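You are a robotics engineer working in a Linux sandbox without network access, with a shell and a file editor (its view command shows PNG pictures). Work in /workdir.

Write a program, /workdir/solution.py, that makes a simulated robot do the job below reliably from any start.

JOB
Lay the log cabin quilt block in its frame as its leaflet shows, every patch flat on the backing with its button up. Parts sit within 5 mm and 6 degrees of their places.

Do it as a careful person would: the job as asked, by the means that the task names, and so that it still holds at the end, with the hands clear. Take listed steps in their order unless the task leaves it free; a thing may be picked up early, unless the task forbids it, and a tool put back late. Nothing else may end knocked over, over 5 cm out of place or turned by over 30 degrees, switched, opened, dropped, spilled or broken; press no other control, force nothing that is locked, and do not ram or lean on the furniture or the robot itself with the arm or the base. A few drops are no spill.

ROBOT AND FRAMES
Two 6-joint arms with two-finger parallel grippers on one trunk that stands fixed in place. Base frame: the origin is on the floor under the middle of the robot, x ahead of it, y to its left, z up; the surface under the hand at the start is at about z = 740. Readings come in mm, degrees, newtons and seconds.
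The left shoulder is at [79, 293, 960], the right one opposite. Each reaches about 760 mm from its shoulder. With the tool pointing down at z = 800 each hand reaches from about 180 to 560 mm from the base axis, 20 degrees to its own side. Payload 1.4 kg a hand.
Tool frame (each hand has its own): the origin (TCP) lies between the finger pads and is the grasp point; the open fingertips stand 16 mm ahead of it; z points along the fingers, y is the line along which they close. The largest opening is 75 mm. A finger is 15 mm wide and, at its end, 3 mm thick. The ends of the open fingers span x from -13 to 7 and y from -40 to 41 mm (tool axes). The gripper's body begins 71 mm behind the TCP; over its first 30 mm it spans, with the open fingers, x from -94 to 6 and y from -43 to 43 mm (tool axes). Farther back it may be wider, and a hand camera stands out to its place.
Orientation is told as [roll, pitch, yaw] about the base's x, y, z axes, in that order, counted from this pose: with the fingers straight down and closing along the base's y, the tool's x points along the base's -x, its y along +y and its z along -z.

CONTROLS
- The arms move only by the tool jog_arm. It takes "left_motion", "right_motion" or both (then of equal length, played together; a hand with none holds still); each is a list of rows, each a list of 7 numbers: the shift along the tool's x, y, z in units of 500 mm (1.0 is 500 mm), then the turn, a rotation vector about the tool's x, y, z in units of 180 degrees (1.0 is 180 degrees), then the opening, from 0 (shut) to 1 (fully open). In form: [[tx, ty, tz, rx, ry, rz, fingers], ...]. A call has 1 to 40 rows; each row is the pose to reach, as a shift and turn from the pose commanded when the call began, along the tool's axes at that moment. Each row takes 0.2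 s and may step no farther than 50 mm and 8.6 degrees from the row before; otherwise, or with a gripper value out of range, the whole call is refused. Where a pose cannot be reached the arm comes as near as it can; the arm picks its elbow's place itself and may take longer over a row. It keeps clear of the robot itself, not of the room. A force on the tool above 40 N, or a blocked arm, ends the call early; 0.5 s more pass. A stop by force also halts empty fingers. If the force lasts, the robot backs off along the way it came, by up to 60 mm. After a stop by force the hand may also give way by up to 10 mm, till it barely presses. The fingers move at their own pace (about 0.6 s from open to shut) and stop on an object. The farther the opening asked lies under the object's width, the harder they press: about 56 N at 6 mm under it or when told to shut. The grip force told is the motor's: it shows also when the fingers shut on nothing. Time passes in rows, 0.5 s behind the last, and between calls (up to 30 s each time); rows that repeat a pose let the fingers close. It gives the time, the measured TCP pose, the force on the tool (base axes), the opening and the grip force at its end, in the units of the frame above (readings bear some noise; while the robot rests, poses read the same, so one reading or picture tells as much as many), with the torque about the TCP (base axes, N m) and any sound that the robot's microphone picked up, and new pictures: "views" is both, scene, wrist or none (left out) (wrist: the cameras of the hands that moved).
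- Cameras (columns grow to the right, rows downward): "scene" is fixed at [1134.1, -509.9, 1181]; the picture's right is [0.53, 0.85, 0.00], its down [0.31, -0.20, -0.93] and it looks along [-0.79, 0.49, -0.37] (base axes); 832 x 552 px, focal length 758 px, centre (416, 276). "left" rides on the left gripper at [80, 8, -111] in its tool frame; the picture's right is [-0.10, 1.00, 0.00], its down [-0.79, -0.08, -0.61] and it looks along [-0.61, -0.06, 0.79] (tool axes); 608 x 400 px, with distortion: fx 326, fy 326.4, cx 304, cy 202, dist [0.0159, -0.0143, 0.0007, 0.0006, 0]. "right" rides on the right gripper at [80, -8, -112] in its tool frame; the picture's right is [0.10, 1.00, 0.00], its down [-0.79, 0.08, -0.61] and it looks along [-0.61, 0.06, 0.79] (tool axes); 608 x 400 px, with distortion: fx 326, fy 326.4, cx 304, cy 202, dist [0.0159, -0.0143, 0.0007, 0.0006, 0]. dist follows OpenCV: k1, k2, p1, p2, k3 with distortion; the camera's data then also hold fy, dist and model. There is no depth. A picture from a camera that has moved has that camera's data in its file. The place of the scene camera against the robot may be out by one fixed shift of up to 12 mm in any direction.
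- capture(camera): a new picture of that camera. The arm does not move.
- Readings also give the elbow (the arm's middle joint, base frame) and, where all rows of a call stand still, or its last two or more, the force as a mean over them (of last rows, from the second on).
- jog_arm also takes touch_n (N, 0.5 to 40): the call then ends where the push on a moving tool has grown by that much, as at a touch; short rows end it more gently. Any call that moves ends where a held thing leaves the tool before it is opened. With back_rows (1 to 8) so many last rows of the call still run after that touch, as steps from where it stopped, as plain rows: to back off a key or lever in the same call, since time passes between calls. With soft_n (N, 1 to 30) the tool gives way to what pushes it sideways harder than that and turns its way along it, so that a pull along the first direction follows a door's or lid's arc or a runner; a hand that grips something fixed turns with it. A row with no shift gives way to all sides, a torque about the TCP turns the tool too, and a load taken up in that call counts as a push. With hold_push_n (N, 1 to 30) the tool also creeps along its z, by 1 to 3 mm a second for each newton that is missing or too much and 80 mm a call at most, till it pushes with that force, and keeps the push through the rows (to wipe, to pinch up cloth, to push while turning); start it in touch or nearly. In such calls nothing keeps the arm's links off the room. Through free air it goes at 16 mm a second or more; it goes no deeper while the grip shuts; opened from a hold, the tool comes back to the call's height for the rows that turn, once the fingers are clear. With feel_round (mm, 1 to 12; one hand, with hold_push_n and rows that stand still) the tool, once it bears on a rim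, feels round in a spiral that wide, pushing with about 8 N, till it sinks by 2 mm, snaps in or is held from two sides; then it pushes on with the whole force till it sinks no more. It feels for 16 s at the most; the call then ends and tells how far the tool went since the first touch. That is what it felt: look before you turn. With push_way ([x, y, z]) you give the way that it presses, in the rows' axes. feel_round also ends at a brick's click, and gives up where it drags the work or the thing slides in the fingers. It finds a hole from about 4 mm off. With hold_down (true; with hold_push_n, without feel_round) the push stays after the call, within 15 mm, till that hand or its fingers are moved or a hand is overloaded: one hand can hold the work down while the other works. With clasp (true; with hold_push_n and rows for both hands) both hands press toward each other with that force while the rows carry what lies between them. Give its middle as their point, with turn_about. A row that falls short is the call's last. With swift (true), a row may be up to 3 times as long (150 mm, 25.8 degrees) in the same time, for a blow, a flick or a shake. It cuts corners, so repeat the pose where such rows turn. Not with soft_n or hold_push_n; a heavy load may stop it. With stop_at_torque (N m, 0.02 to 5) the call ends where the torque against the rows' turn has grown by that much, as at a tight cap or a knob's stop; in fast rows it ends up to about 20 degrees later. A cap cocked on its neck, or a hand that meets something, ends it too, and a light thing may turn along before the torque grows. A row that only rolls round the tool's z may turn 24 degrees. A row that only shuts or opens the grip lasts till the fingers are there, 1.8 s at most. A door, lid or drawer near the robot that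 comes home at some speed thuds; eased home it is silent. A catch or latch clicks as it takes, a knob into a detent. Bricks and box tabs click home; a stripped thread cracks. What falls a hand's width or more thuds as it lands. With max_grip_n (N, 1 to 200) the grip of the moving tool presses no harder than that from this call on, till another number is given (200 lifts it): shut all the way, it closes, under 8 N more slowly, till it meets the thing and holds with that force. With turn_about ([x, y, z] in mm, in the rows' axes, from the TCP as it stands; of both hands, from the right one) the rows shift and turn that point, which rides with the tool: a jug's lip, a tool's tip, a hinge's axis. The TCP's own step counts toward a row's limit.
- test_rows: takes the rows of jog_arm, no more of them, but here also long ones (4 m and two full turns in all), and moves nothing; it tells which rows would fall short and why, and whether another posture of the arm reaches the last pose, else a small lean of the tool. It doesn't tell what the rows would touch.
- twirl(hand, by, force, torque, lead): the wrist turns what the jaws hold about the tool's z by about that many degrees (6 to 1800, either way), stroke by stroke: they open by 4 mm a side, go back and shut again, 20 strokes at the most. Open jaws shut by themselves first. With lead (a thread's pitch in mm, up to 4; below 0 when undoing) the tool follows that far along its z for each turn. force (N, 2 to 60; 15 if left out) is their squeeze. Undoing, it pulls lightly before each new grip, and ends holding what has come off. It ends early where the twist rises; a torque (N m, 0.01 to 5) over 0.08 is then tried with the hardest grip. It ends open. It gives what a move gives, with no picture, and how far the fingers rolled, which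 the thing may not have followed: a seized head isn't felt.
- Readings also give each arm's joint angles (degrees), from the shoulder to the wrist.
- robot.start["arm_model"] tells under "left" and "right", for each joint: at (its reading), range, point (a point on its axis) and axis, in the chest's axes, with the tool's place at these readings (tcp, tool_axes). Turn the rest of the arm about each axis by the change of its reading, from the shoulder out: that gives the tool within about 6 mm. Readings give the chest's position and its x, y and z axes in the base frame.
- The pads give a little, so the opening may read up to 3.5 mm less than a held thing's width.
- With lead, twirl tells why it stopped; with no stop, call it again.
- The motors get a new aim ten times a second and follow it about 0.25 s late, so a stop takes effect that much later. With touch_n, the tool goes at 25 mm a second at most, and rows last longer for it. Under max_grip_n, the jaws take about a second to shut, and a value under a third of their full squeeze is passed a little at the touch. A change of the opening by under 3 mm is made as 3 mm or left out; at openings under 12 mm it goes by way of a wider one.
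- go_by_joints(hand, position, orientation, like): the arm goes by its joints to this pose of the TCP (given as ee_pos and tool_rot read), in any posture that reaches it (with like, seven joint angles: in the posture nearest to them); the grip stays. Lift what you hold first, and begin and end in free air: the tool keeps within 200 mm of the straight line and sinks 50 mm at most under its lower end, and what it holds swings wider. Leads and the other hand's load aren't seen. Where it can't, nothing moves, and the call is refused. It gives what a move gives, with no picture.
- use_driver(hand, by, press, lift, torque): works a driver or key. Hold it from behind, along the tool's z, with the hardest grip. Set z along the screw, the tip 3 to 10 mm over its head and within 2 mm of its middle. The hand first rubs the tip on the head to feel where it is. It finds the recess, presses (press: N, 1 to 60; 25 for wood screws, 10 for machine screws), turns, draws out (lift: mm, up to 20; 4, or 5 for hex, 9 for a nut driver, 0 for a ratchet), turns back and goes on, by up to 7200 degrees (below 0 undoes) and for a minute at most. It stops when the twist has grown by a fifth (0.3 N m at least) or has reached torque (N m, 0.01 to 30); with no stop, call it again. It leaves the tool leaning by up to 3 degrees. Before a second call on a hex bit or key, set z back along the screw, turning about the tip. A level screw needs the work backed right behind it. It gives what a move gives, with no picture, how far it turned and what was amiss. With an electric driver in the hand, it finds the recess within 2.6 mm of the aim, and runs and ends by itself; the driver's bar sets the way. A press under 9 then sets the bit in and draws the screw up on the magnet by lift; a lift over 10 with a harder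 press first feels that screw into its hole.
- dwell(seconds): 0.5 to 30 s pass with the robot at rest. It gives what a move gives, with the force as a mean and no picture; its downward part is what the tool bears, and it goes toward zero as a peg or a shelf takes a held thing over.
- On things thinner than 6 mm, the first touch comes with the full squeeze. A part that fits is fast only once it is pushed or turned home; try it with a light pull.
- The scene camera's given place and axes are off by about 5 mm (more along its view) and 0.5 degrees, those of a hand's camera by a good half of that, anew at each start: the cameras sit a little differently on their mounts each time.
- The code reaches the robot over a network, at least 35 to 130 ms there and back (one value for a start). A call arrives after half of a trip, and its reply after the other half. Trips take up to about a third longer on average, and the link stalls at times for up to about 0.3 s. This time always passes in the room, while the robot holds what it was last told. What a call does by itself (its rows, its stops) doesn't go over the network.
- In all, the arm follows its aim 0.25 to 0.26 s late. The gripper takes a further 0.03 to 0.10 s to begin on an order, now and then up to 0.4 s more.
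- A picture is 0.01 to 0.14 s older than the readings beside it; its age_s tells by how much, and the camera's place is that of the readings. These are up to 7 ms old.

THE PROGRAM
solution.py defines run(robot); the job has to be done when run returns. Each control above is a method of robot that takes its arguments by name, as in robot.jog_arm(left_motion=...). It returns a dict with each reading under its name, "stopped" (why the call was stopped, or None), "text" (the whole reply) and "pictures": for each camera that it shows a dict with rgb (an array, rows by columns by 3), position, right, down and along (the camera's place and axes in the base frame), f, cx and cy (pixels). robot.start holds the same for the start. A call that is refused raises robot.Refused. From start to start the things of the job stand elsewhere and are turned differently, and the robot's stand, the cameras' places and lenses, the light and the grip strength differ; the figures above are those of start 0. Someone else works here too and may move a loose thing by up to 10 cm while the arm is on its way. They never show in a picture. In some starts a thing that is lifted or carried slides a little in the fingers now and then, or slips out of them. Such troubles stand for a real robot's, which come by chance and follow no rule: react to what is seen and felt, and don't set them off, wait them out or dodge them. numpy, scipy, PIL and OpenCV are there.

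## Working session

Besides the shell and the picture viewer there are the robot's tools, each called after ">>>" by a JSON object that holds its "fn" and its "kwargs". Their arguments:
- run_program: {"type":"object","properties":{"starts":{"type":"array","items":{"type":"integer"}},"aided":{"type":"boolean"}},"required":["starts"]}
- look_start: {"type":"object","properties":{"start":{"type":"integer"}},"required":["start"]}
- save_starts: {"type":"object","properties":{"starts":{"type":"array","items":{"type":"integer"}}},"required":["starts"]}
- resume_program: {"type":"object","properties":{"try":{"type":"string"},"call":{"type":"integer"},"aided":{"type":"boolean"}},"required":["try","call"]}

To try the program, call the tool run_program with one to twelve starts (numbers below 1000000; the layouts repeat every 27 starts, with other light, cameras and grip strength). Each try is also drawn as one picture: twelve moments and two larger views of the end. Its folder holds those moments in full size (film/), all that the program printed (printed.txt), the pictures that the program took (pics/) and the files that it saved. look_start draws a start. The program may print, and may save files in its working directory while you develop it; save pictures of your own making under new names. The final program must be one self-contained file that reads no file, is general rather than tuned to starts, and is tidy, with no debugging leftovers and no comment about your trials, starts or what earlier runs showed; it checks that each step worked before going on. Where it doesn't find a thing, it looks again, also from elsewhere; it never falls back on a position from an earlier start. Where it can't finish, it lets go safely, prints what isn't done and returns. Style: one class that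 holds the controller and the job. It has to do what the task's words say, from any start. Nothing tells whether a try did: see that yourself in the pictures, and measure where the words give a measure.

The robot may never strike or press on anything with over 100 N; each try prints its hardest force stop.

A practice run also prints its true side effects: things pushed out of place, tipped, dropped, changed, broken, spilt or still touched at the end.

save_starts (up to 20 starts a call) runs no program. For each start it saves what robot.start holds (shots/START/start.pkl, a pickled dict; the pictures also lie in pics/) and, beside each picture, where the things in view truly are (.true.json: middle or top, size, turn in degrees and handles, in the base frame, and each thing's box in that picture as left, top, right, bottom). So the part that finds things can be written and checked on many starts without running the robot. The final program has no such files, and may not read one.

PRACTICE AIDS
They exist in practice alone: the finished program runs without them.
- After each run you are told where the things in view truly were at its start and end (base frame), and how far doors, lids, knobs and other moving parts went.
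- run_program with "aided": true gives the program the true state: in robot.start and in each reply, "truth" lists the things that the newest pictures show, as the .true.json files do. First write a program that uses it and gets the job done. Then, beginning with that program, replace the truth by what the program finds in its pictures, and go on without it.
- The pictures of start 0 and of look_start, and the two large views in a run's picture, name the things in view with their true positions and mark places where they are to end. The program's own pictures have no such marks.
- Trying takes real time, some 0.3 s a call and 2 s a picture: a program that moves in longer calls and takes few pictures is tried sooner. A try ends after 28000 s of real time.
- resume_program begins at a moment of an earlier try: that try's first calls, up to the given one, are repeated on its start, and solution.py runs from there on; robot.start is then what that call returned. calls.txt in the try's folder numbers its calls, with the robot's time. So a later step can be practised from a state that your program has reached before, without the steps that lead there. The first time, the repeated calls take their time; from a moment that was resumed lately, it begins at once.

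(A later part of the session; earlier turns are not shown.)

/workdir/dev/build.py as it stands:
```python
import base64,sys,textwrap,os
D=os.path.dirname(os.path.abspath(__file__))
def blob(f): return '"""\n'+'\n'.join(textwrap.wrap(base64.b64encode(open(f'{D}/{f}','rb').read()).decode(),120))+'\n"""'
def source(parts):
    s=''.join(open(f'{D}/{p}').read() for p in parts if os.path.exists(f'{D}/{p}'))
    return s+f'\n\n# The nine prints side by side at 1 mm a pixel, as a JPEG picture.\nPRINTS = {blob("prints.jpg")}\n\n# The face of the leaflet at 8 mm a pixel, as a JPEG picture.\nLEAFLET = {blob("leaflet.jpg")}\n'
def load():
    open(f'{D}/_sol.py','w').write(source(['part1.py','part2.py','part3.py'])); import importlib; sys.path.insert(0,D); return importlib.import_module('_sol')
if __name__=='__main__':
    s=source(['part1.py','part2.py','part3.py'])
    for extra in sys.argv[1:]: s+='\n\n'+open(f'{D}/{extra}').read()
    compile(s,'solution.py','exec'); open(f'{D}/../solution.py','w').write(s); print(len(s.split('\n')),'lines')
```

```bash
cd /workdir; cat dev/part3.py
```

```text
    # ---- Looking for things

    def survey(self):
        """Find the leaflet, calibrate both hands and map the table, the frame and the patches."""
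        start = self.robot.start
        first = [self.make_view(start["pictures"][hand.name], hand) for hand in self.hands]
        found = [self.search_leaflet(view) for view in [self.make_view(start["pictures"]["scene"])] + first]
        spot, score = max(found, key=lambda result: result[1])
        if score > 0.33:
            self.leaflet = planar(spot[0], spot[1], TABLE, spot[2])
        for hand in self.hands:
            self.jog(hand, self.line(hand, hand.command, raised(hand.command, 5)))
        rounds = ([(640, -110), (480, -200), (250, -200), (250, -20), (400, -20)],
                  [(240, 230), (400, 140), (580, 70)])
        for hand, points, view in zip(self.hands, rounds, first):
            views = []
            for point in points:
                pose = self.view_from(hand, point, 270)
                if pose is not None:
                    self.travel(hand, pose, FULL_OPENING)
                    views.append(self.snapshot(hand))
            self.calibrate(hand, [view] + views)
            for view in views:
                self.observe(view, [thing for thing in self.things() if thing.pose is None])
            for view in views:
                self.map_table(self.develop(view))
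        for thing in self.things():
            if thing.pose is None:
                self.find(thing)
            self.paint(self.bare, self.footprint(thing, margin=22), 1)

    def things(self):
        return [self.frame] + self.patches

    def find(self, thing):
        """Look for a thing where it was, then round about, then all over the table."""
        sweep = [(x, y) for x in (230, 370, 510, 650) for y in (-260, -90, 80, 250)]
        if thing.pose is None:
            spots = [(point, 230, turn) for turn in (40, -40) for point in sweep]
        else:
            place = thing.pose[:2, 3]
            spots = [(place, 250, 0), (place, 230, 60), (place, 230, -60)]
            spots += [(point, 230, 0) for point in sorted(sweep, key=lambda point: norm(point - place))]
        for point, height, turn in spots:
            for hand in sorted(self.hands, key=lambda hand: norm(hand.base[:2] - point) + 150 * hand.parked):
                pose = self.view_from(hand, point, height, turn)
                if pose is not None:
                    self.travel(hand, pose, FULL_OPENING)
                    if self.look(hand, thing):
                        return
                    break
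        raise LookupError(f"the {thing.name} is nowhere to be seen")

    # ---- Planning

    @staticmethod
    def grips(point, yaws, tilts):
        """Tool poses, in a thing's axes, whose fingertips hold an upright at this point and end level with it."""
        yaws, tilts = (grid.ravel() for grid in np.meshgrid(yaws, tilts))
        poses, lean = tool_poses(np.zeros(3), yaws, tilts), np.radians(tilts)
        pads = np.column_stack([np.clip(tilts / 10, -4, 4), 0 * lean - 1, 0 * lean + 11])
        poses[:, :3, 3] = point - np.einsum("nij,nj->ni", poses[:, :3, :3], pads)
        poses[:, 2, 3] = point[2] + 16 * np.cos(lean) + 7 * abs(np.sin(lean))
        return poses, yaws, tilts

    def reach_cost(self, hand, poses, margin):
        return self.strain(hand, poses, margin) + sum(self.strain(hand, over(poses, height), margin) for height in (18, HOVER)) / 2

    def button_grips(self, hand, patch, margin):
        """The ways for the hand to take the patch by its button: tool poses in its axes, their tilts and costs."""
        grips, yaws, tilts = self.grips(np.array([0, 0, 1.0]), np.arange(0, 360, 10), np.arange(-35, 51, 5))
        costs = self.reach_cost(hand, patch.pose @ grips, margin) + (tilts / 22) ** 2
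        costs += 0.3 * np.cos(np.radians(yaws)) ** 2 * (patch.length > 60)
        usable = np.isfinite(costs)
        return grips[usable], tilts[usable], costs[usable]

    def plan_lay(self, patch, margin):
        """The best (hand, grip, cell) to carry the patch straight into its cell, if there is any."""
        best = (np.inf, None)
        for hand in self.hands:
            grips, tilts, costs = self.button_grips(hand, patch, margin)
            upright = (tilts >= -10) & (tilts <= 20)
            grips, costs = grips[upright], costs[upright] + 0.4 * hand.parked
            for flip in range(0, 360, patch.period) if len(grips) else ():
                cell = patch.cell @ planar(yaw=flip)
                poses = [self.frame.pose @ pose @ grips for pose in self.way_in(patch, cell)]
                total = costs + self.reach_cost(hand, poses[0], margin) + self.strain(hand, poses[-1], margin)
                if total.min() < best[0]:
                    best = (total.min(), (hand, grips[total.argmin()], cell))
        return best[1]

    def plan_aside(self, patch, place, keep_clear):
        """A (hand, grip, pose) that puts the patch on free table, from where it can be laid in a frame at place."""
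        free = self.paint(self.open_table(), keep_clear, 0)
        for other in self.things():
            if other is not patch:
                self.paint(free, self.footprint(other, margin=6), 0)
        layers, options = self.layers(place), []
        for yaw in range(0, patch.period, 30):
            outline = self.footprint(patch, planar(yaw=yaw), 12) / MAP_CELL
            kernel = cv2.fillConvexPoly(np.zeros((51, 51), np.uint8), np.int32(np.round(outline + 25)), 1)
            cells = np.argwhere(cv2.erode(free, kernel, borderValue=0)[::4, ::4])[:, ::-1] * 4
            for point in MAP_CORNER + cells * MAP_CELL:
                reach = min(abs(norm(point - hand.base[:2]) - 380) for hand in layers)
                options.append((norm(point - patch.pose[:2, 3]) / 300 + (reach / 110) ** 4, *point, yaw))
        choices = {hand.name: self.button_grips(hand, patch, 6) for hand in self.hands}
        best, tried = (np.inf, None), 0
        for cost, x, y, yaw in sorted(options):
            if cost > best[0] or (tried > 60 and best[1]):
                break
            for hand in self.hands:
                grips, _, costs = choices[hand.name]
                if not len(grips) or norm((x, y) - hand.base[:2]) > 660 or x < 240:
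                    continue
                tried += 1
                for flip in range(0, 360, patch.period):
                    pose = planar(x, y, TABLE + THICK, yaw + flip)
                    total = cost + costs + 0.4 * hand.parked + self.reach_cost(hand, pose @ grips, 15)
                    if total.min() < best[0]:
                        best = (total.min(), (hand, grips[total.argmin()], pose))
        return best[1]

    def layers(self, place, spare=0.0):
        """The hands that can lay every patch in a frame at this pose."""
        if place[0, 3] < 330 - spare:
            return []
        if self.leaflet is not None:
            x, y = (inv(self.leaflet) @ place)[:2, 3]
            if np.hypot(max(abs(x) - LEAFLET_HALF, 0), max(-y, y - LEAFLET_DEPTH, 0)) < 160 - spare:
                return []
        return [hand for hand in self.hands if 300 - spare < norm(place[:2, 3] - hand.base[:2]) < 468 + spare]

    def plan_draw(self, place, margin):
        """The best (hand, grip) to draw the frame by its rim to this pose, if there is any."""
        middle, best = (RIM_IN + RIM_OUT) / 2, (np.inf, None)
        holds = [(planar(yaw=turn) @ planar(along, side * middle), tilt)
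                 for turn in range(0, 360, 90) for side in (-1, 1) for along in (-58, -30, 0) for tilt in range(0, 51, 5)]
        grips = np.array([hold @ self.grips(np.array([0, 0, 3.0]), [0], [tilt])[0][0] for hold, tilt in holds])
        tilts = np.array([tilt for _, tilt in holds])
        for hand in self.hands:
            costs = self.reach_cost(hand, self.frame.pose @ grips, margin) + (tilts / 28) ** 4 + 0.4 * hand.parked
            costs = costs + self.reach_cost(hand, place @ grips, 15)
            for index in np.argsort(costs)[:8]:
                way = self.line(hand, self.frame.pose @ grips[index], place @ grips[index])
                if costs[index] < best[0] and self.slack(hand, way).min() > 0:
                    best = (costs[index], (hand, grips[index]))
        return best[1]

    def corridor(self, place, margin):
        return np.vstack([self.footprint(self.frame, pose, margin) for pose in (self.frame.pose, place)])

    def in_the_way(self, place, margin):
        """The loose patches that the frame would meet on its way to this pose."""
        shift = place[:2, 3] - self.frame.pose[:2, 3]
        ahead = self.corridor(place, margin) + margin * shift / (norm(shift) + 1e-9)
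        return [patch for patch in self.patches if patch.in_frame is None and self.overlap(self.footprint(patch), ahead)]

    def plan_place(self):
        """Where to draw the frame so that it can be filled and few patches have to be moved first."""
        frame, options = self.frame.pose, []
        table = self.paint(self.open_table(), self.footprint(self.frame, margin=12), 1)
        handy = {(hand.name, patch.name): (abs(self.button_grips(hand, patch, 15)[1]) <= 25).any()
                 for hand in self.hands for patch in self.patches}
        for x, y, turn in np.mgrid[330:600:15, -330:331:15, -30:31:15].reshape(3, -1).T:
            place = planar(x, y, frame[2, 3], heading(frame) + turn)
            layers = self.layers(place)
            if not layers or (self.paint(0 * table, self.corridor(place, 0), 1) > table).any():
                continue
            blocking = [patch.name for patch in self.in_the_way(place, 12)]
            moves = sum(patch.name in blocking or not any(handy[hand.name, patch.name] for hand in layers)
                        for patch in self.patches if patch.in_frame is None)
            reach = min(norm(place[:2, 3] - hand.base[:2]) for hand in layers)
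            options.append((moves + reach / 70 + gap(frame, place)[0] / 250 + abs(turn) / 40, x, y, turn))
        for margin in (8, -10):
            for _, x, y, turn in sorted(options)[:150]:
                place = planar(x, y, frame[2, 3], heading(frame) + turn)
                if self.plan_draw(place, margin):
                    return place
        raise RuntimeError("there is no way to draw the frame within reach")

    def dare(self, task, planner, *arguments):
        """A planner's answer, with less and less room kept from the leaflet and the trunk till there is one."""
        for self.daring in (0.0, 10.0, 20.0, 28.0):
            plan = planner(*arguments)
            if plan:
                return plan
        raise RuntimeError(f"there is no way to {task}")

    # ---- Handling

    def expect(self, hand, thing):
        """Look at a thing that ought to be under the hand; if it is not, find it and give up this step."""
        if not self.look(hand, thing):
            self.lost = thing
            raise RuntimeError(f"the {thing.name} was not where expected")

    def approach(self, hand, thing, grip, opening, depth):
        """Come down over a thing, guided by the camera, to this depth below the grip."""
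        self.travel(hand, over(thing.pose @ grip, HOVER), opening)
        self.expect(hand, thing)
        for _ in range(4):
            goal = raised(thing.pose @ grip, 18)
            if self.slack(hand, self.corrected(hand, thing.pose @ grip, -1)) < -1:
                raise RuntimeError(f"the {thing.name} is out of this grip's reach")
            self.lower(hand, [raised(goal, max(0, (self.true_pose(hand) - goal)[2, 3] - 12)), goal], 12)
            if not self.look(hand, thing) or gap(goal, raised(thing.pose @ grip, 18))[0] < 3:
                break
        self.lower(hand, [raised(thing.pose @ grip, -depth)], 5)

    def shut_on(self, hand, thing):
        self.set_fingers(hand, 0.0)
        if not 8 < hand.opening < 19:
            self.lost = thing
            raise RuntimeError(f"the fingers missed the {thing.name}")

    def pick(self, hand, patch, grip):
        """Rest the fingertips on the patch, take it by its button and lift it."""
        self.approach(hand, patch, grip, BUTTON_OPENING, 4)
        self.shut_on(hand, patch)
        tool = self.true_pose(hand)
        hand.load, hand.origin = patch, patch.pose
        hand.grip = inv(tool) @ raised(patch.pose, (tool - patch.pose @ grip)[2, 3])
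        hand.grip[1, 3] += -1 - carry(hand.grip, (0, 0, 5))[1]
        patch.in_frame = None
        self.rise(hand)
        self.check_load(hand, False)

    def rise(self, hand):
        low, high = (over(hand.reading, height) for height in (18, HOVER + 4))
        self.jog(hand, [*self.line(hand, hand.command, low, 14), *self.line(hand, low, high, 14)])

    def check_load(self, hand, over_frame=True):
        """Look at the carried patch and the frame under it; raises if either is gone."""
        wanted = [self.frame] * over_frame
        seen = hand.opening < 8 or self.look(hand, *wanted) or self.look(hand, *wanted)
        if hand.opening < 8:
            raise RuntimeError(f"the {hand.load.name} patch slipped from the fingers")
        if not seen:
            self.lost = self.frame
            raise RuntimeError("the frame was not where expected")

    def let_go(self, hand, opening=23.0):
        """Open the fingers with the hand at ease, and rise."""
        patch, hand.load = hand.load, None
        if patch:
            pose = self.true_pose(hand) @ hand.grip
            self.record(patch, level(pose, self.floor_under(pose) + THICK), hand.looked)
        if gap(hand.command, hand.reading)[0] > 12 or not patch:
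            self.jog(hand, self.line(hand, hand.command, raised(hand.reading, -1), 5))
        self.set_fingers(hand, opening)
        self.rise(hand)

    def put_down(self, hand, pose):
        self.travel(hand, over(pose @ inv(hand.grip), HOVER))
        self.check_load(hand, False)
        self.lower(hand, [over(pose @ inv(hand.grip), height) for height in (18, -3)], 8)
        self.let_go(hand)

    def set_aside(self, patch, place, keep_clear):
        hand, grip, pose = self.dare(f"move the {patch.name} patch aside", self.plan_aside, patch, place, keep_clear)
        self.pick(hand, patch, grip)
        self.put_down(hand, pose)
        self.expect(hand, patch)

    def bring_frame(self):
        """Clear a way for the frame and draw it within reach."""
        place = self.plan_place()
        for _ in self.patches:
            blocking = self.in_the_way(place, 10)
            if not blocking:
                break
            nearest = min(blocking, key=lambda patch: patch.pose[0, 3])
            self.set_aside(nearest, place, self.corridor(place, 22))
        plan = self.plan_draw(place, 8) or self.plan_draw(place, -10)
        if not plan:
            raise RuntimeError("the frame's rim is out of reach")
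        hand, grip = plan
        before = self.frame.pose
        self.approach(hand, self.frame, grip, 44.0, 0)
        self.shut_on(hand, self.frame)
        if gap(before, self.frame.pose)[0] > 35 and self.in_the_way(place, 0):
            raise RuntimeError("the frame is no longer where its way was cleared")
        goal = self.corrected(hand, place @ inv(self.frame.pose) @ self.true_pose(hand), -1)
        self.record(self.frame, place, None)
        self.jog(hand, self.line(hand, hand.command, goal, 12))
        self.let_go(hand, 44.0)
        self.lost = self.frame

    @staticmethod
    def inward(cell):
        """The way, in the frame's axes, from a cell to the patches that are laid before it."""
        column, row = cell[:2, 3] / PITCH
        return -np.sign([column * (abs(column) > abs(row)), row * (abs(row) >= abs(column)), 0])

    @staticmethod
    def at_rim(cell):
        return abs(cell[:2, 3]).max() > 1.5 * PITCH

    def way_in(self, patch, cell):
        """The poses, in the frame's axes, through which a patch goes into its cell: above, beside, against and in.

        It comes down a little outside and slides in against those laid before. One that goes next to the rim dips its
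        inner edge, so that it pushes them together while its outer edge glides off the rim.
        """
        inward, at_rim = self.inward(cell), self.at_rim(cell)
        depths = [(carry(other.in_frame, corners(other.half, WIDTH / 2)) - cell[:3, 3]) @ inward
                  for other in self.patches if other.in_frame is not None and other is not patch]
        outside = np.clip(WIDTH / 2 - np.min(depths, initial=WIDTH / 2), 0, 8) + 4
        # An end that would meet the rim is kept off it; the next strip pushes it home.
        along = cell[:3, 3] - inward * (cell[:3, 3] @ inward) - (0, 0, THICK)
        foot = cell[:3, 3] - (0, 0, THICK) - 2.2 * np.sign(along) * (patch.length == 4 * PITCH)
        dip = Rotation.from_rotvec(np.cross((0, 0, 1), inward) * 7 * at_rim, degrees=True).as_matrix()
        # The last two strips have the opposite rim behind what they push.
        push, height = (4.0 if inward.sum() > 0 else 1.5, RIM_TOP) if at_rim else (0.0, 6.0)
        stops = ((dip, -outside, THICK + 7), (dip, -outside, height), (dip, push, height), (np.eye(3), push, 0))
        return [rigid(turn @ cell[:3, :3], foot + inward * slide + (0, 0, up)) @ planar(z=THICK)
                for turn, slide, up in stops]

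    def load_in_frame(self, hand):
        return inv(self.frame.pose) @ self.true_pose(hand) @ hand.grip

    def tool_for(self, hand, pose):
        """The tool pose that brings the carried patch to this pose in the frame's axes."""
        return self.frame.pose @ pose @ inv(hand.grip)

    def align(self, hand, pose):
        """Bring the carried patch to a pose in the frame's axes, guided by the camera."""
        for _ in range(3):
            goal = self.tool_for(hand, pose)
            self.settle(hand, goal)
            self.check_load(hand)
            distance, angle = gap(goal @ hand.grip, self.frame.pose @ pose)
            if distance < 3 and angle < 2:
                break

    def press(self, hand, poses):
        """Lead the carried patch through these poses in the frame's axes; tells whether it then lies on the backing."""
        self.lower(hand, [self.tool_for(hand, pose) for pose in poses], 2.5)
        hand.doubt = hand.doubt + np.diag([4.0, 0, 0])
        self.check_load(hand)
        return self.load_in_frame(hand)[2, 3] < THICK + 4

    def lay(self, hand, patch, grip, cell):
        self.pick(hand, patch, grip)
        self.travel(hand, self.tool_for(hand, raised(self.way_in(patch, cell)[0], 24)))
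        self.check_load(hand)
        for _ in range(3):
            self.align(hand, self.way_in(patch, cell)[0])
            _, beside, against, home = self.way_in(patch, cell)
            home = raised(home, -PRESS)
            rocking = [planar(*self.inward(cell)) @ home @ twist(np.array([5, 0, 0, 0, 1.5, 0]) * sign)
                       for sign in (1, -1, 0)]
            if self.press(hand, [beside, against, home]) or (self.at_rim(cell) and self.press(hand, rocking)):
                break
            self.jog(hand, self.line(hand, hand.command, raised(hand.command, 30), 6))
        else:
            raise RuntimeError(f"the {patch.name} patch does not go into its place")
        self.let_go(hand)

    def inspect(self):
        """Measure the patches in the frame against its rim, and look from elsewhere for any that does not show."""
        self.find(self.frame)
        for patch in [patch for patch in self.in_frame() if patch.seen is not self.frame.seen]:
            self.find(patch)

    # ---- The job

    def misplacement(self, patch):
        """How far the patch is from its cell, in mm and degrees."""
        if patch.in_frame is None:
            return np.inf, np.inf
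        off = inv(patch.cell) @ patch.in_frame
        return norm(off[:2, 3]), abs(wrap(heading(off), patch.period))

    def is_laid(self, patch):
        distance, angle = self.misplacement(patch)
        return distance < 8 and angle < 9

    def step(self):
        """Do the next thing that the block needs; tells whether it is finished."""
        self.daring = 0.0
        if self.lost:
            self.find(self.lost)
            self.lost = None
        if self.in_frame():
            self.inspect()
        done = next((index for index, patch in enumerate(self.patches) if not self.is_laid(patch)), None)
        if done is None:
            return True
        if not self.layers(self.frame.pose, 25):
            self.bring_frame()
            return False
        strays = [patch for patch in self.patches[done + 1:] if patch.in_frame is not None]
        patch = strays[-1] if strays else self.patches[done]
        plan = not strays and (self.plan_lay(patch, 10) or self.plan_lay(patch, 3))
        if plan:
            self.lay(plan[0], patch, *plan[1:])
        else:
            self.set_aside(patch, self.frame.pose, self.footprint(self.frame, margin=10))
        return False

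    def recover(self):
        """After a step that failed: put back what a hand holds, and rise."""
        for hand in self.hands:
            if hand.load and hand.opening > 8:
                self.put_down(hand, hand.origin)
            elif hand.load or hand.reading[2, 3] < TABLE + THICK + 40:
                self.lost = hand.load or self.lost
                self.let_go(hand, BUTTON_OPENING)

    def do_job(self):
        self.survey()
        for _ in range(24):
            try:
                if self.step():
                    break
            except RuntimeError as trouble:
                print(f"Trying again: {trouble}.")
                self.recover()
        for hand in self.hands:
            self.park(hand)


def run(robot):
    QuiltLayer(robot).do_job()
```

```bash
cd /workdir; cat dev/debug.py; cat dev/tr.sh; python dev/build.py debug.py; ls runs
```

```text
import pickle, time, traceback, inspect
np.set_printoptions(precision=1, suppress=True, linewidth=200)


class Tap:
    def __init__(s, robot):
        s.r, s.start, s.Refused, s.log, s.clock = robot, robot.start, robot.Refused, [], 0

    def __getattr__(s, name):
        def call(**kw):
            reply = getattr(s.r, name)(**kw)
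            s.clock = reply.get("clock", s.clock)
            keep = {k: v for k, v in reply.items() if k != "text" or reply.get("stopped") or "out of reach" in v}
            keep["pictures"] = {c: {**p, "rgb": cv2.imencode(".png", p["rgb"])[1]} for c, p in reply.get("pictures", {}).items()}
            s.log.append((name, kw, keep))
            return reply
        return call


class Debug(QuiltLayer):
    out, states = [], {}

    def say(s, *a):
        s.out.append(f"{len(s.robot.log)} " + " ".join(str(x) for x in a))

    def observe(s, view, wanted=()):
        s.states[len(s.robot.log)] = pickle.dumps(({k: v for k, v in vars(s).items() if k in ("hands", "patches", "frame", "leaflet")}, view.hand.name, [w.name for w in wanted]))
        t = time.time(); seen = super().observe(view, wanted); h = view.hand; tool = view.camera @ inv(h.mount)
        line = f"look {h.name[0]} {tool[:3, 3].round().astype(int)} e{h.error} op{view.opening} " + ",".join(x.name[:2] for x in seen)
        if h.load:
            rel = untwist(inv(h.load.cell) @ inv(s.frame.pose) @ tool @ h.grip @ planar(yaw=h.load.period * round((heading(s.frame.pose @ h.load.cell) - heading(tool @ h.grip)) / h.load.period)))
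            c = h.load.cell[:3, :3]; line += f" held{h.grip[:3, 3]} " + (f"cell{np.r_[c @ rel[:3], rel[3:]]}" if norm(rel[:2]) < 40 else "")
        for w in wanted if len(wanted) < 3 else ():
            if w.pose is not None and not h.load:
                line += f" {w.name}@{(inv(tool) @ w.pose)[:3, 3]}" if w is not s.frame else f" frame{w.pose[:2, 3]} {heading(w.pose):.1f}"
        s.say(line, f"{time.time() - t:.1f}s")
        return seen

    def block(s):
        s.say("block", " ".join(f"{p.name[:2]}{np.r_[(p.in_frame - p.cell)[:2, 3], wrap(heading(p.in_frame) - heading(p.cell), p.period)]}" for p in s.patches if p.in_frame is not None))

    def lay(s, hand, patch, *a):
        s.say("LAY", patch.name, hand.name, f"tilt {np.degrees(np.arccos(-a[0][2, 2])):.0f} yaw {heading(a[0]):.0f}")
        super().lay(hand, patch, *a)

    def inspect(s):
        super().inspect(); s.block()

    def set_aside(s, patch, *a):
        s.say("ASIDE", patch.name); super().set_aside(patch, *a)

    def plan_place(s):
        p = super().plan_place(); s.say("PLACE", p[:2, 3], heading(p)); return p

    def survey(s):
        super().survey(); s.say("MAP", [(t.name[:2], *t.pose[:2, 3].round().astype(int).tolist(), round(heading(t.pose))) for t in s.things()])

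    def recover(s):
        s.say("RECOVER", traceback.format_exc().strip().split("\n")[-1]); super().recover()

    def press(s, hand, poses):
        s.say("PRESS", len(poses)); return super().press(hand, poses)


def run(robot):
    tap = Tap(robot); q = Debug(tap); t = time.time()
    try:
        q.do_job()
    except Exception:
        q.say(traceback.format_exc()); print(traceback.format_exc()[-600:])
    finally:
        open("trace.txt", "w").write("\n".join(q.out) + "\n")
        pickle.dump((robot.start, tap.log), open("log.pkl", "wb"))
        pickle.dump(q.states, open("states.pkl", "wb"))
        print(len(tap.log), "calls", round(time.time() - t), "s")
#!/bin/bash
# usage: tr.sh RUN [grep-pattern] [from] [to]
cat /workdir/runs/$1*/trace.txt | awk -v a=${3:-0} -v b=${4:-99999} '($1+0>=a && $1+0<=b)' | grep -E "${2:-.}" | sed 's/look //; s/ [0-9.]*s$//; s/  */ /g; s/\[ /[/g' | cut -c1-${W:-170}
1538 lines
002_start1
004_start3
005_start0
006_start0
007_start0
008_start0
009_start17
009_start20
009_start23
010_start23
011_start23
012_start23
013_start23
014_start23
015_start0
015_start20
016_start0
016_start23
017_start23
```

>>> {"fn": "run_program", "kwargs": {"starts": [23,0], "aided": true}}

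```text
start 23: the program ran to its end; ended at 638 s after 255 calls; force stops 0; side effects: none; picture: runs/018_start23/film.png
truly, at the start (base frame, mm): quilt block frame middle [397.0, -129.0, 749.0], turned 132.0 degrees; square patch middle [267.0, 60.0, 753.0], turned 173.0 degrees; square patch middle [562.0, -199.0, 753.0], turned -152.0 degrees; strip patch middle [469.0, 232.0, 753.0], turned -160.0 degrees; strip patch middle [580.0, 277.0, 753.0], turned -78.0 degrees; strip patch middle [334.0, 272.0, 753.0], turned 95.0 degrees; strip patch middle [417.0, 47.0, 753.0], turned -90.0 degrees; strip patch middle [596.0, 175.0, 753.0], turned -26.0 degrees; strip patch middle [472.0, 111.0, 753.0], turned 96.0 degrees; strip patch middle [575.0, 54.0, 753.0], turned -93.0 degrees; thread guide bar middle [458.0, -370.0, 746.0], turned -90.0 degrees; cone stand base middle [587.0, -385.0, 748.0], turned -90.0 degrees; mast thumb nut middle [445.0, -495.0, 747.0], turned -90.0 degrees; spool pin middle [490.0, -550.0, 796.0], turned -90.0 degrees; spool pin middle [535.0, -550.0, 796.0], turned -90.0 degrees
truly, at the end (base frame, mm): quilt block frame middle [397.0, -129.0, 749.0], turned 132.0 degrees; square patch middle [396.0, -129.0, 761.0], turned 132.0 degrees; square patch middle [376.0, -107.0, 761.0], turned 132.0 degrees; strip patch middle [408.0, -98.0, 761.0], turned -138.0 degrees; strip patch middle [427.0, -141.0, 761.0], turned -48.0 degrees; strip patch middle [374.0, -148.0, 761.0], turned 42.0 degrees; strip patch middle [356.0, -84.0, 761.0], turned -48.0 degrees; strip patch middle [430.0, -78.0, 761.0], turned -138.0 degrees; strip patch middle [447.0, -163.0, 761.0], turned 132.0 degrees; strip patch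 middle [351.0, -169.0, 761.0], turned -138.0 degrees; thread guide bar middle [458.0, -370.0, 746.0], turned -90.0 degrees; spool pin middle [490.0, -550.0, 796.0], turned -90.0 degrees; mast thumb nut middle [445.0, -495.0, 747.0], turned -90.0 degrees; spool pin middle [535.0, -550.0, 796.0], turned -90.0 degrees; cone stand base middle [587.0, -385.0, 748.0], turned -90.0 degrees; spool pin middle [580.0, -550.0, 796.0], turned -90.0 degrees
255 calls 499 s

start 0: the program ran to its end; ended at 416 s after 131 calls; force stops 0; side effects: none; picture: runs/018_start0/film.png
truly, at the start (base frame, mm): quilt block frame middle [649.0, 75.0, 749.0], turned 22.0 degrees; square patch middle [191.0, 66.0, 753.0], turned -28.0 degrees; square patch middle [456.0, 123.0, 753.0], turned 19.0 degrees; strip patch middle [379.0, -18.0, 753.0], turned 10.0 degrees; strip patch middle [310.0, -140.0, 753.0], turned 104.0 degrees; strip patch middle [304.0, 111.0, 753.0], turned -20.0 degrees; strip patch middle [405.0, -160.0, 753.0], turned -69.0 degrees; strip patch middle [298.0, -27.0, 753.0], turned 29.0 degrees; strip patch middle [391.0, 119.0, 753.0], turned -10.0 degrees; strip patch middle [478.0, -11.0, 753.0], turned -8.0 degrees; quilt block leaflet middle [502.0, 321.0, 873.0], turned 0.0 degrees
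truly, at the end (base frame, mm): quilt block frame middle [649.0, 75.0, 749.0], turned 22.0 degrees; square patch middle [191.0, 66.0, 753.0], turned -28.0 degrees; square patch middle [456.0, 123.0, 753.0], turned 19.0 degrees; strip patch middle [379.0, -18.0, 753.0], turned 10.0 degrees; strip patch middle [310.0, -140.0, 753.0], turned 104.0 degrees; strip patch middle [304.0, 111.0, 753.0], turned -20.0 degrees; strip patch middle [253.0, -68.0, 753.0], turned 30.0 degrees; strip patch middle [298.0, -27.0, 753.0], turned 29.0 degrees; strip patch middle [391.0, 119.0, 753.0], turned -10.0 degrees; strip patch middle [478.0, -11.0, 753.0], turned -8.0 degrees; quilt block leaflet middle [502.0, 321.0, 873.0], turned 0.0 degrees
Trying again: the purple was not where expected.
Trying again: the purple was not where expected.
Trying again: the purple was not where expected.
Trying again: the purple was not where expected.
Trying again: the purple was not where expected.
Trying again: the purple was not where expected.
Trying again: the purple was not where expected.
Trying again: the purple was not where expected.
Trying again: the purple was not where expected.
Trying again: the purple was not where expected.
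Trying again: the purple was not where expected.
Trying again: the purple was not where expected.
Trying again: the purple was not where expected.
Trying again: the purple was not where expected.
Trying again: the purple was not where expected.
Trying again: the purple was not where expected.
Trying again: the purple was not where expected.
Trying again: the purple was not where expected.
Trying again: the purple was not where expected.
Trying again: the purple was not where expected.
Trying again: the purple was not where expected.
Trying again: the purple was not where expected.
Trying again: the purple was not where expected.
Trying again: the purple was not where expected.
131 calls 310 s
```

```bash
cd /workdir; dev/tr.sh 018_start0 . 0 62; echo; dev/tr.sh 018_start23 'LAY|ASIDE|RECOVER|block|PLACE'
```

```text
13 r [498 -146 921] e[-0.7 0.1 2.3] op74.9 pu,fr
13 r [433 -200 898] e[3.7 0.7 2.4] op74.9 wh,pi
13 r [242 -194 881] e[4.5 0.5 2.4] op74.9 te
13 r [231 -24 885] e[2.9 0.4 3.1] op74.9 te,cr
13 r [359 -41 893] e[2.2 0.2 3.1] op74.9 re,ye,wh,bl,pi,cr,pu
20 l [236 223 885] e[5.4 1.5 2. ] op74.9 re,bl
20 l [358 155 894] e[2.4 2.2 2. ] op74.9 ye,bl,gr green@[-61.3 -31. 133.7]
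20 l [474 106 917] e[0.6 2.3 2.1] op74.9 ye,wh,pu,fr
20 MAP [('fr', 654, 70, 21), ('re', 185, 57, 61), ('ye', 458, 118, -160), ('wh', 381, -24, 100), ('te', 300, -131, -166), ('bl', 301, 105, 70), ('pi', 399, -153, 20), ('c
20 PLACE [480. -195.] 21.306179908926072
20 ASIDE pink
23 r [402 -156 830] e[1.9 0.3 2.8] op24.1 pi pink@[-14.7 -0.6 75.2]
25 r [405 -156 790] e[2.1 0.2 2.8] op24.1 pi pink@[-6.4 -2.1 36.5]
29 r [403 -156 826] e[2.1 0.2 2.8] op12.5 pi held[-3.1 -1.2 19.1] 
31 r [244 -56 824] e[1.9 0.6 2.8] op12.5 pi,re,te held[-2.9 -1.1 19. ] 
35 r [244 -54 827] e[1.4 0.5 2.8] op23.4 re,te,pi pink@[-11.9 -4.2 72.6]
35 ASIDE purple
37 r [477 -21 827] e[-0.3 0.7 3.4] op23.4 ye,fr purple@[48.8 -2.5 55.4]
37 RECOVER RuntimeError: the purple was not where expected
39 r [416 -50 886] e[-1. 0.2 3.2] op74.9 wh,bl,gr,pu purple@[-64. 6.4 140.4]
39 PLACE [480. -195.] 18.446817737794127
39 ASIDE purple
41 r [473 -7 819] e[-6.4 -0.3 2.5] op23.8 wh,fr purple@[42.1 -1.8 51.6]
41 RECOVER RuntimeError: the purple was not where expected
43 r [413 -36 892] e[-1.1 0.2 3. ] op74.9 wh,bl,pu purple@[-59.4 -10.6 144.7]
43 PLACE [480. -195.] 19.719993675593717
43 ASIDE purple
45 r [473 -6 820] e[-6.7 -0.4 2.4] op24.1 wh,fr purple@[43.9 -2.1 51.1]
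45 RECOVER RuntimeError: the purple was not where expected
47 r [413 -37 891] e[-1.3 0.1 3.1] op74.9 wh,bl,pu purple@[-61. -10.5 143.6]
47 PLACE [480. -195.] 20.077502816018736
47 ASIDE purple
49 r [472 -5 820] e[-6.5 -0.3 2.4] op23.8 wh,fr purple@[43.8 -3.5 50.7]
49 RECOVER RuntimeError: the purple was not where expected
51 r [414 -36 892] e[-1.3 0.1 3. ] op74.6 wh,bl,pu purple@[-58.7 -8.9 144.4]
51 PLACE [480. -195.] 20.45973952763773
51 ASIDE purple
53 r [472 -6 819] e[-6.5 -0.4 2.4] op24.1 wh,fr purple@[42.4 -2.6 51.4]
53 RECOVER RuntimeError: the purple was not where expected
55 r [412 -35 891] e[-1.4 0.2 3.1] op74.9 wh,bl,pu purple@[-61.2 -11.6 143.2]
55 PLACE [480. -195.] 20.194269695433626
55 ASIDE purple
57 r [473 -8 819] e[-6.4 -0.4 2.5] op24.1 wh,fr purple@[40.9 -1.5 52.4]
57 RECOVER RuntimeError: the purple was not where expected
59 r [411 -36 891] e[-1.3 0.2 3. ] op74.9 wh,bl,pu purple@[-61.7 -12.5 143.6]
59 PLACE [480. -195.] 20.199271006403283
59 ASIDE purple
61 r [473 -6 819] e[-6.6 -0.4 2.5] op24.1 wh,fr purple@[42.4 -2.1 50.5]
61 RECOVER RuntimeError: the purple was not where expected

27 LAY red right tilt 0 yaw -20
45 block re[-0.3 1.5 0.2]
45 LAY yellow right tilt 5 yaw -0
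63 block re[-0.5 1.6 -0. ] ye[0. 2.3 0.3]
63 LAY white left tilt 20 yaw -170
83 block re[-1.2 1.8 0.1] ye[0.1 2.4 -0.7] wh[1.8 -1.3 0.2]
83 ASIDE teal
102 block re[-0.9 1.7 -0. ] ye[0.1 2.4 -0.1] wh[1.9 -1.3 0.3]
102 LAY teal right tilt 5 yaw -60
121 block re[-1. 1.7 -0.1] ye[0.5 2.3 -0.1] wh[2. -1.4 0.2] te[0.6 -2. -0.1]
121 LAY blue left tilt 20 yaw -30
141 block re[-1.4 1.7 -0. ] ye[-0. 2.3 -0.2] wh[1.7 -1.3 0.3] te[0.3 -1.9 0.2] bl[-3.6 1.7 -0.2]
141 LAY pink right tilt 0 yaw 130
159 block re[-0.9 -4.3 0. ] ye[0.7 -4.2 -0.8] wh[1.8 -4.3 0.1] te[0.2 -4.3 -0.1] bl[-3.4 -4.2 -0.1] pi[-1.2 -4.2 -0.3]
159 LAY cream left tilt 20 yaw 140
179 block re[-2.2 -4.4 -0.3] ye[-2.7 -4.2 -0.2] wh[-3.3 -4.3 0.3] te[-3.4 -4.4 0.1] bl[-3.4 -4.1 -0. ] pi[-3.7 -4.3 0. ] cr[-4. -1.3 0. ]
179 ASIDE green
198 block re[-2.4 -4.3 -0.3] ye[-3. -4.2 -0.3] wh[-3.2 -4.3 0.3] te[-3.5 -4.4 0. ] bl[-3.4 -4.1 -0. ] pi[-3.7 -4.3 -0. ] cr[-4.1 -1.3 0. ]
198 LAY green right tilt 0 yaw 100
217 block re[-2.5 -0.3 -0.4] ye[-3.6 0. -0.9] wh[-3.4 0.3 -0.1] te[-4. 0.4 -0.3] bl[-3.8 0.8 -0.2] pi[-3.5 0.3 -0.7] cr[-3.4 0.3 0.3] gr[-0.8 1. -0.4]
217 ASIDE purple
235 block re[-2.7 -0. -0.5] ye[-3.8 0.1 -0.4] wh[-3.6 0.4 0.2] te[-3.8 0.5 -0.2] bl[-3.9 0.9 -0.1] pi[-3.7 0.3 -0.7] cr[-3.5 0.4 0.3] gr[-0.8 1.1 -0.3]
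235 LAY purple right tilt 0 yaw -110
253 block re[0.4 0. -0.3] ye[-1. 0.1 -0.1] wh[-0.4 0.5 0.1] te[-0.5 0.7 -0.1] bl[-0.2 0.9 0. ] pi[-0. 0.6 -0.1] cr[-0.7 0.5 -0.2] gr[0.1 1.2 -0.1] pu[-0.2 0.7 0.2]
```

View /workdir/runs/018_start23/film.png

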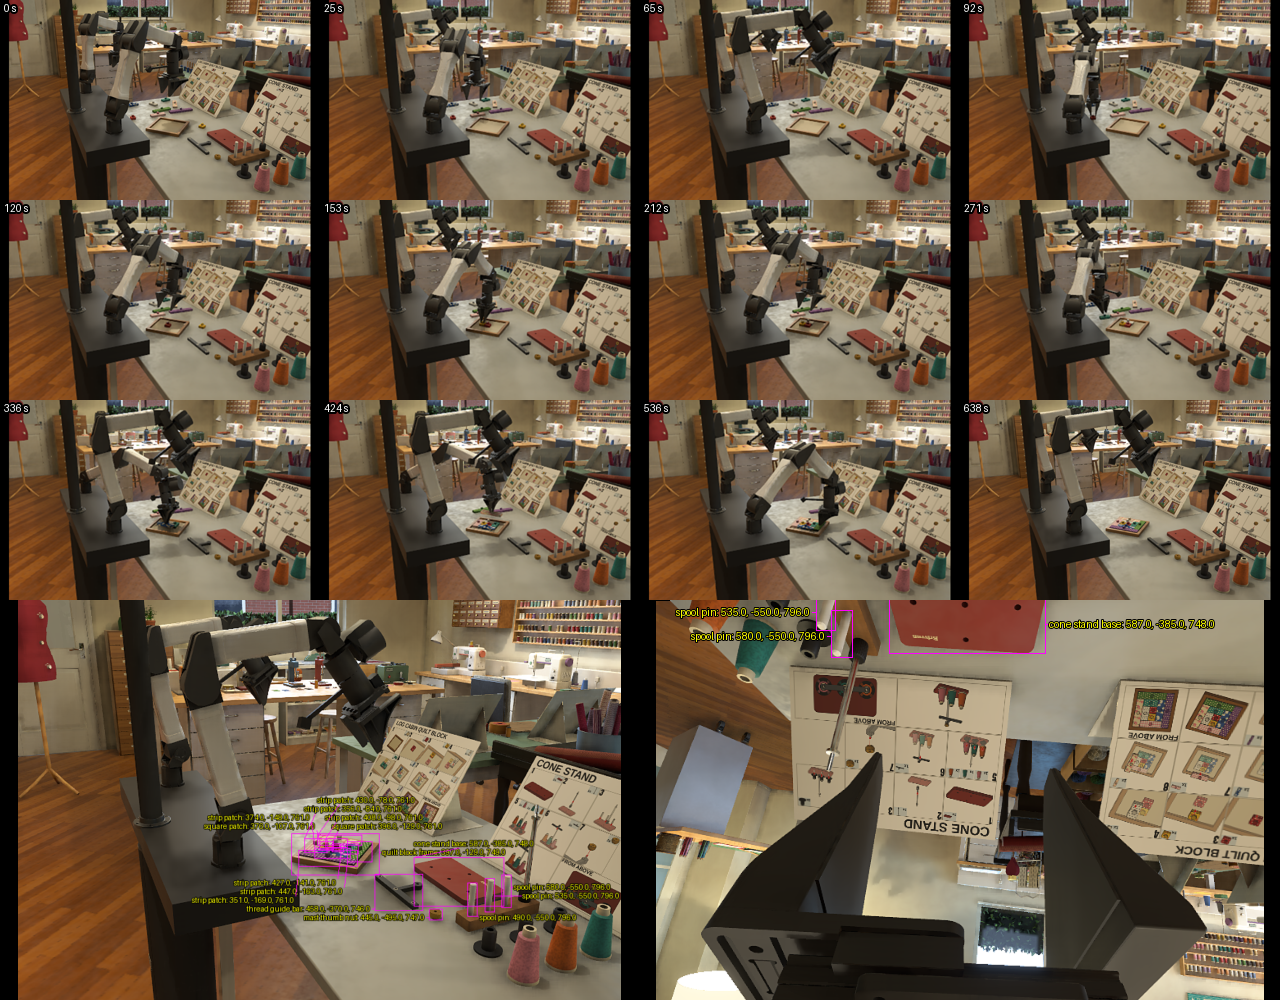

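```bash
cd /workdir/dev; cat ov.py; cat case.py; cat show.py; python ov.py 018_start0 37 39 41 45
```

```text
from case import *
def draw(q,v,k=1):
    im=v.raw[...,::-1].copy()
    if k!=1: im=cv2.resize(im,None,fx=k,fy=k,interpolation=cv2.INTER_CUBIC)
    def poly(P,c):
        P=np.concatenate([np.linspace(a,b,8) for a,b in zip(P,np.roll(P,-1,0))])
        if S.carry(np.linalg.inv(v.camera),P)[:,2].min()>15: cv2.polylines(im,[np.int32(((q.project(v,P)+.5)*k-.5)*16)],True,c,1,cv2.LINE_AA,4)
    if q.frame.pose is not None:
        for h,z in((S.RIM_OUT,S.RIM_TOP),(S.RIM_IN,S.RIM_TOP),(S.RIM_IN,0)): poly(S.carry(q.frame.pose,S.corners(h,h,z)),(255,255,0))
    for p in q.patches:
        pose=v.camera@np.linalg.inv(v.hand.mount)@v.hand.grip if p is v.hand.load else p.pose
        if pose is not None: poly(S.carry(pose,S.corners(p.half,S.WIDTH/2)),(0,255,255) if p is not v.hand.load else (0,0,255))
    return im
if __name__=='__main__':
    ims=[]
    for n in map(int,sys.argv[2:]):
        q,h,v,w=case(sys.argv[1],n); seen=q.observe(v,w); im=draw(q,v); cv2.putText(im,f'{n} '+','.join(t.name[:2] for t in seen),(5,390),0,0.6,(0,255,255),2); ims.append(im)
    grid(ims,3 if len(ims)>4 else 2,'/workdir/dev/t.png')
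import sys,pickle,glob,numpy as np,cv2
sys.path.insert(0,'/workdir/dev')
import build,show; S=build.load()
from vis import grid
from types import SimpleNamespace as NS
np.set_printoptions(precision=2,suppress=True,linewidth=200)
_c={}
def data(run):
    if run not in _c:
        d=glob.glob(f'/workdir/runs/{run}*')[0]; _c.clear(); _c[run]=(*show.load(d),pickle.load(open(d+'/states.pkl','rb')))
    return _c[run]
def case(run,n,cls=None):
    start,log,states=data(run); q=(cls or S.QuiltLayer)(NS(start=start)); st,name,wanted=pickle.loads(states[n])
    fresh=[p.print for p in q.patches]
    for p,f in zip(st['patches'],fresh):
        p.print=max((np.ascontiguousarray(np.rot90(f,r)) for r in range(0,4,p.period//90)),key=lambda a:-abs(a-p.print).sum())
        p.blur=S.SQUARE_BLUR if p.length==30 else S.BLUR
    st['frame'].blur=S.BLUR
    for h in st['hands']: h.refused=[]
    vars(q).update(st); hand=[h for h in q.hands if h.name==name][0]
    view=q.make_view(show.pic(log,n),hand)
    return q,hand,view,[t for t in q.things() if t.name in wanted]
def big(im,k=6): return cv2.resize(np.uint8(np.clip(im[...,::-1]*150,0,255)),None,fx=k,fy=k,interpolation=cv2.INTER_NEAREST)
import sys,pickle,numpy as np,cv2,glob
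sys.path.insert(0,'/workdir/dev')
from vis import grid
def load(run):
    d=glob.glob(f'/workdir/runs/{run}*')[0] if not run.startswith('/') else run
    return pickle.load(open(d+'/log.pkl','rb'))
def pic(log,n):
    p=list(log[n-1][2]['pictures'].values())[0]; return {**p,'rgb':cv2.imdecode(p['rgb'],1)}
if __name__=='__main__':
    start,log=load(sys.argv[1]); ims=[]
    for n in map(int,sys.argv[2:]):
        im=pic(log,n)['rgb'][...,::-1].copy(); cv2.putText(im,str(n),(5,20),0,0.7,(0,255,255),2); ims.append(im)
    grid(ims,3 if len(ims)>4 else 2,'/workdir/dev/t.png')
```

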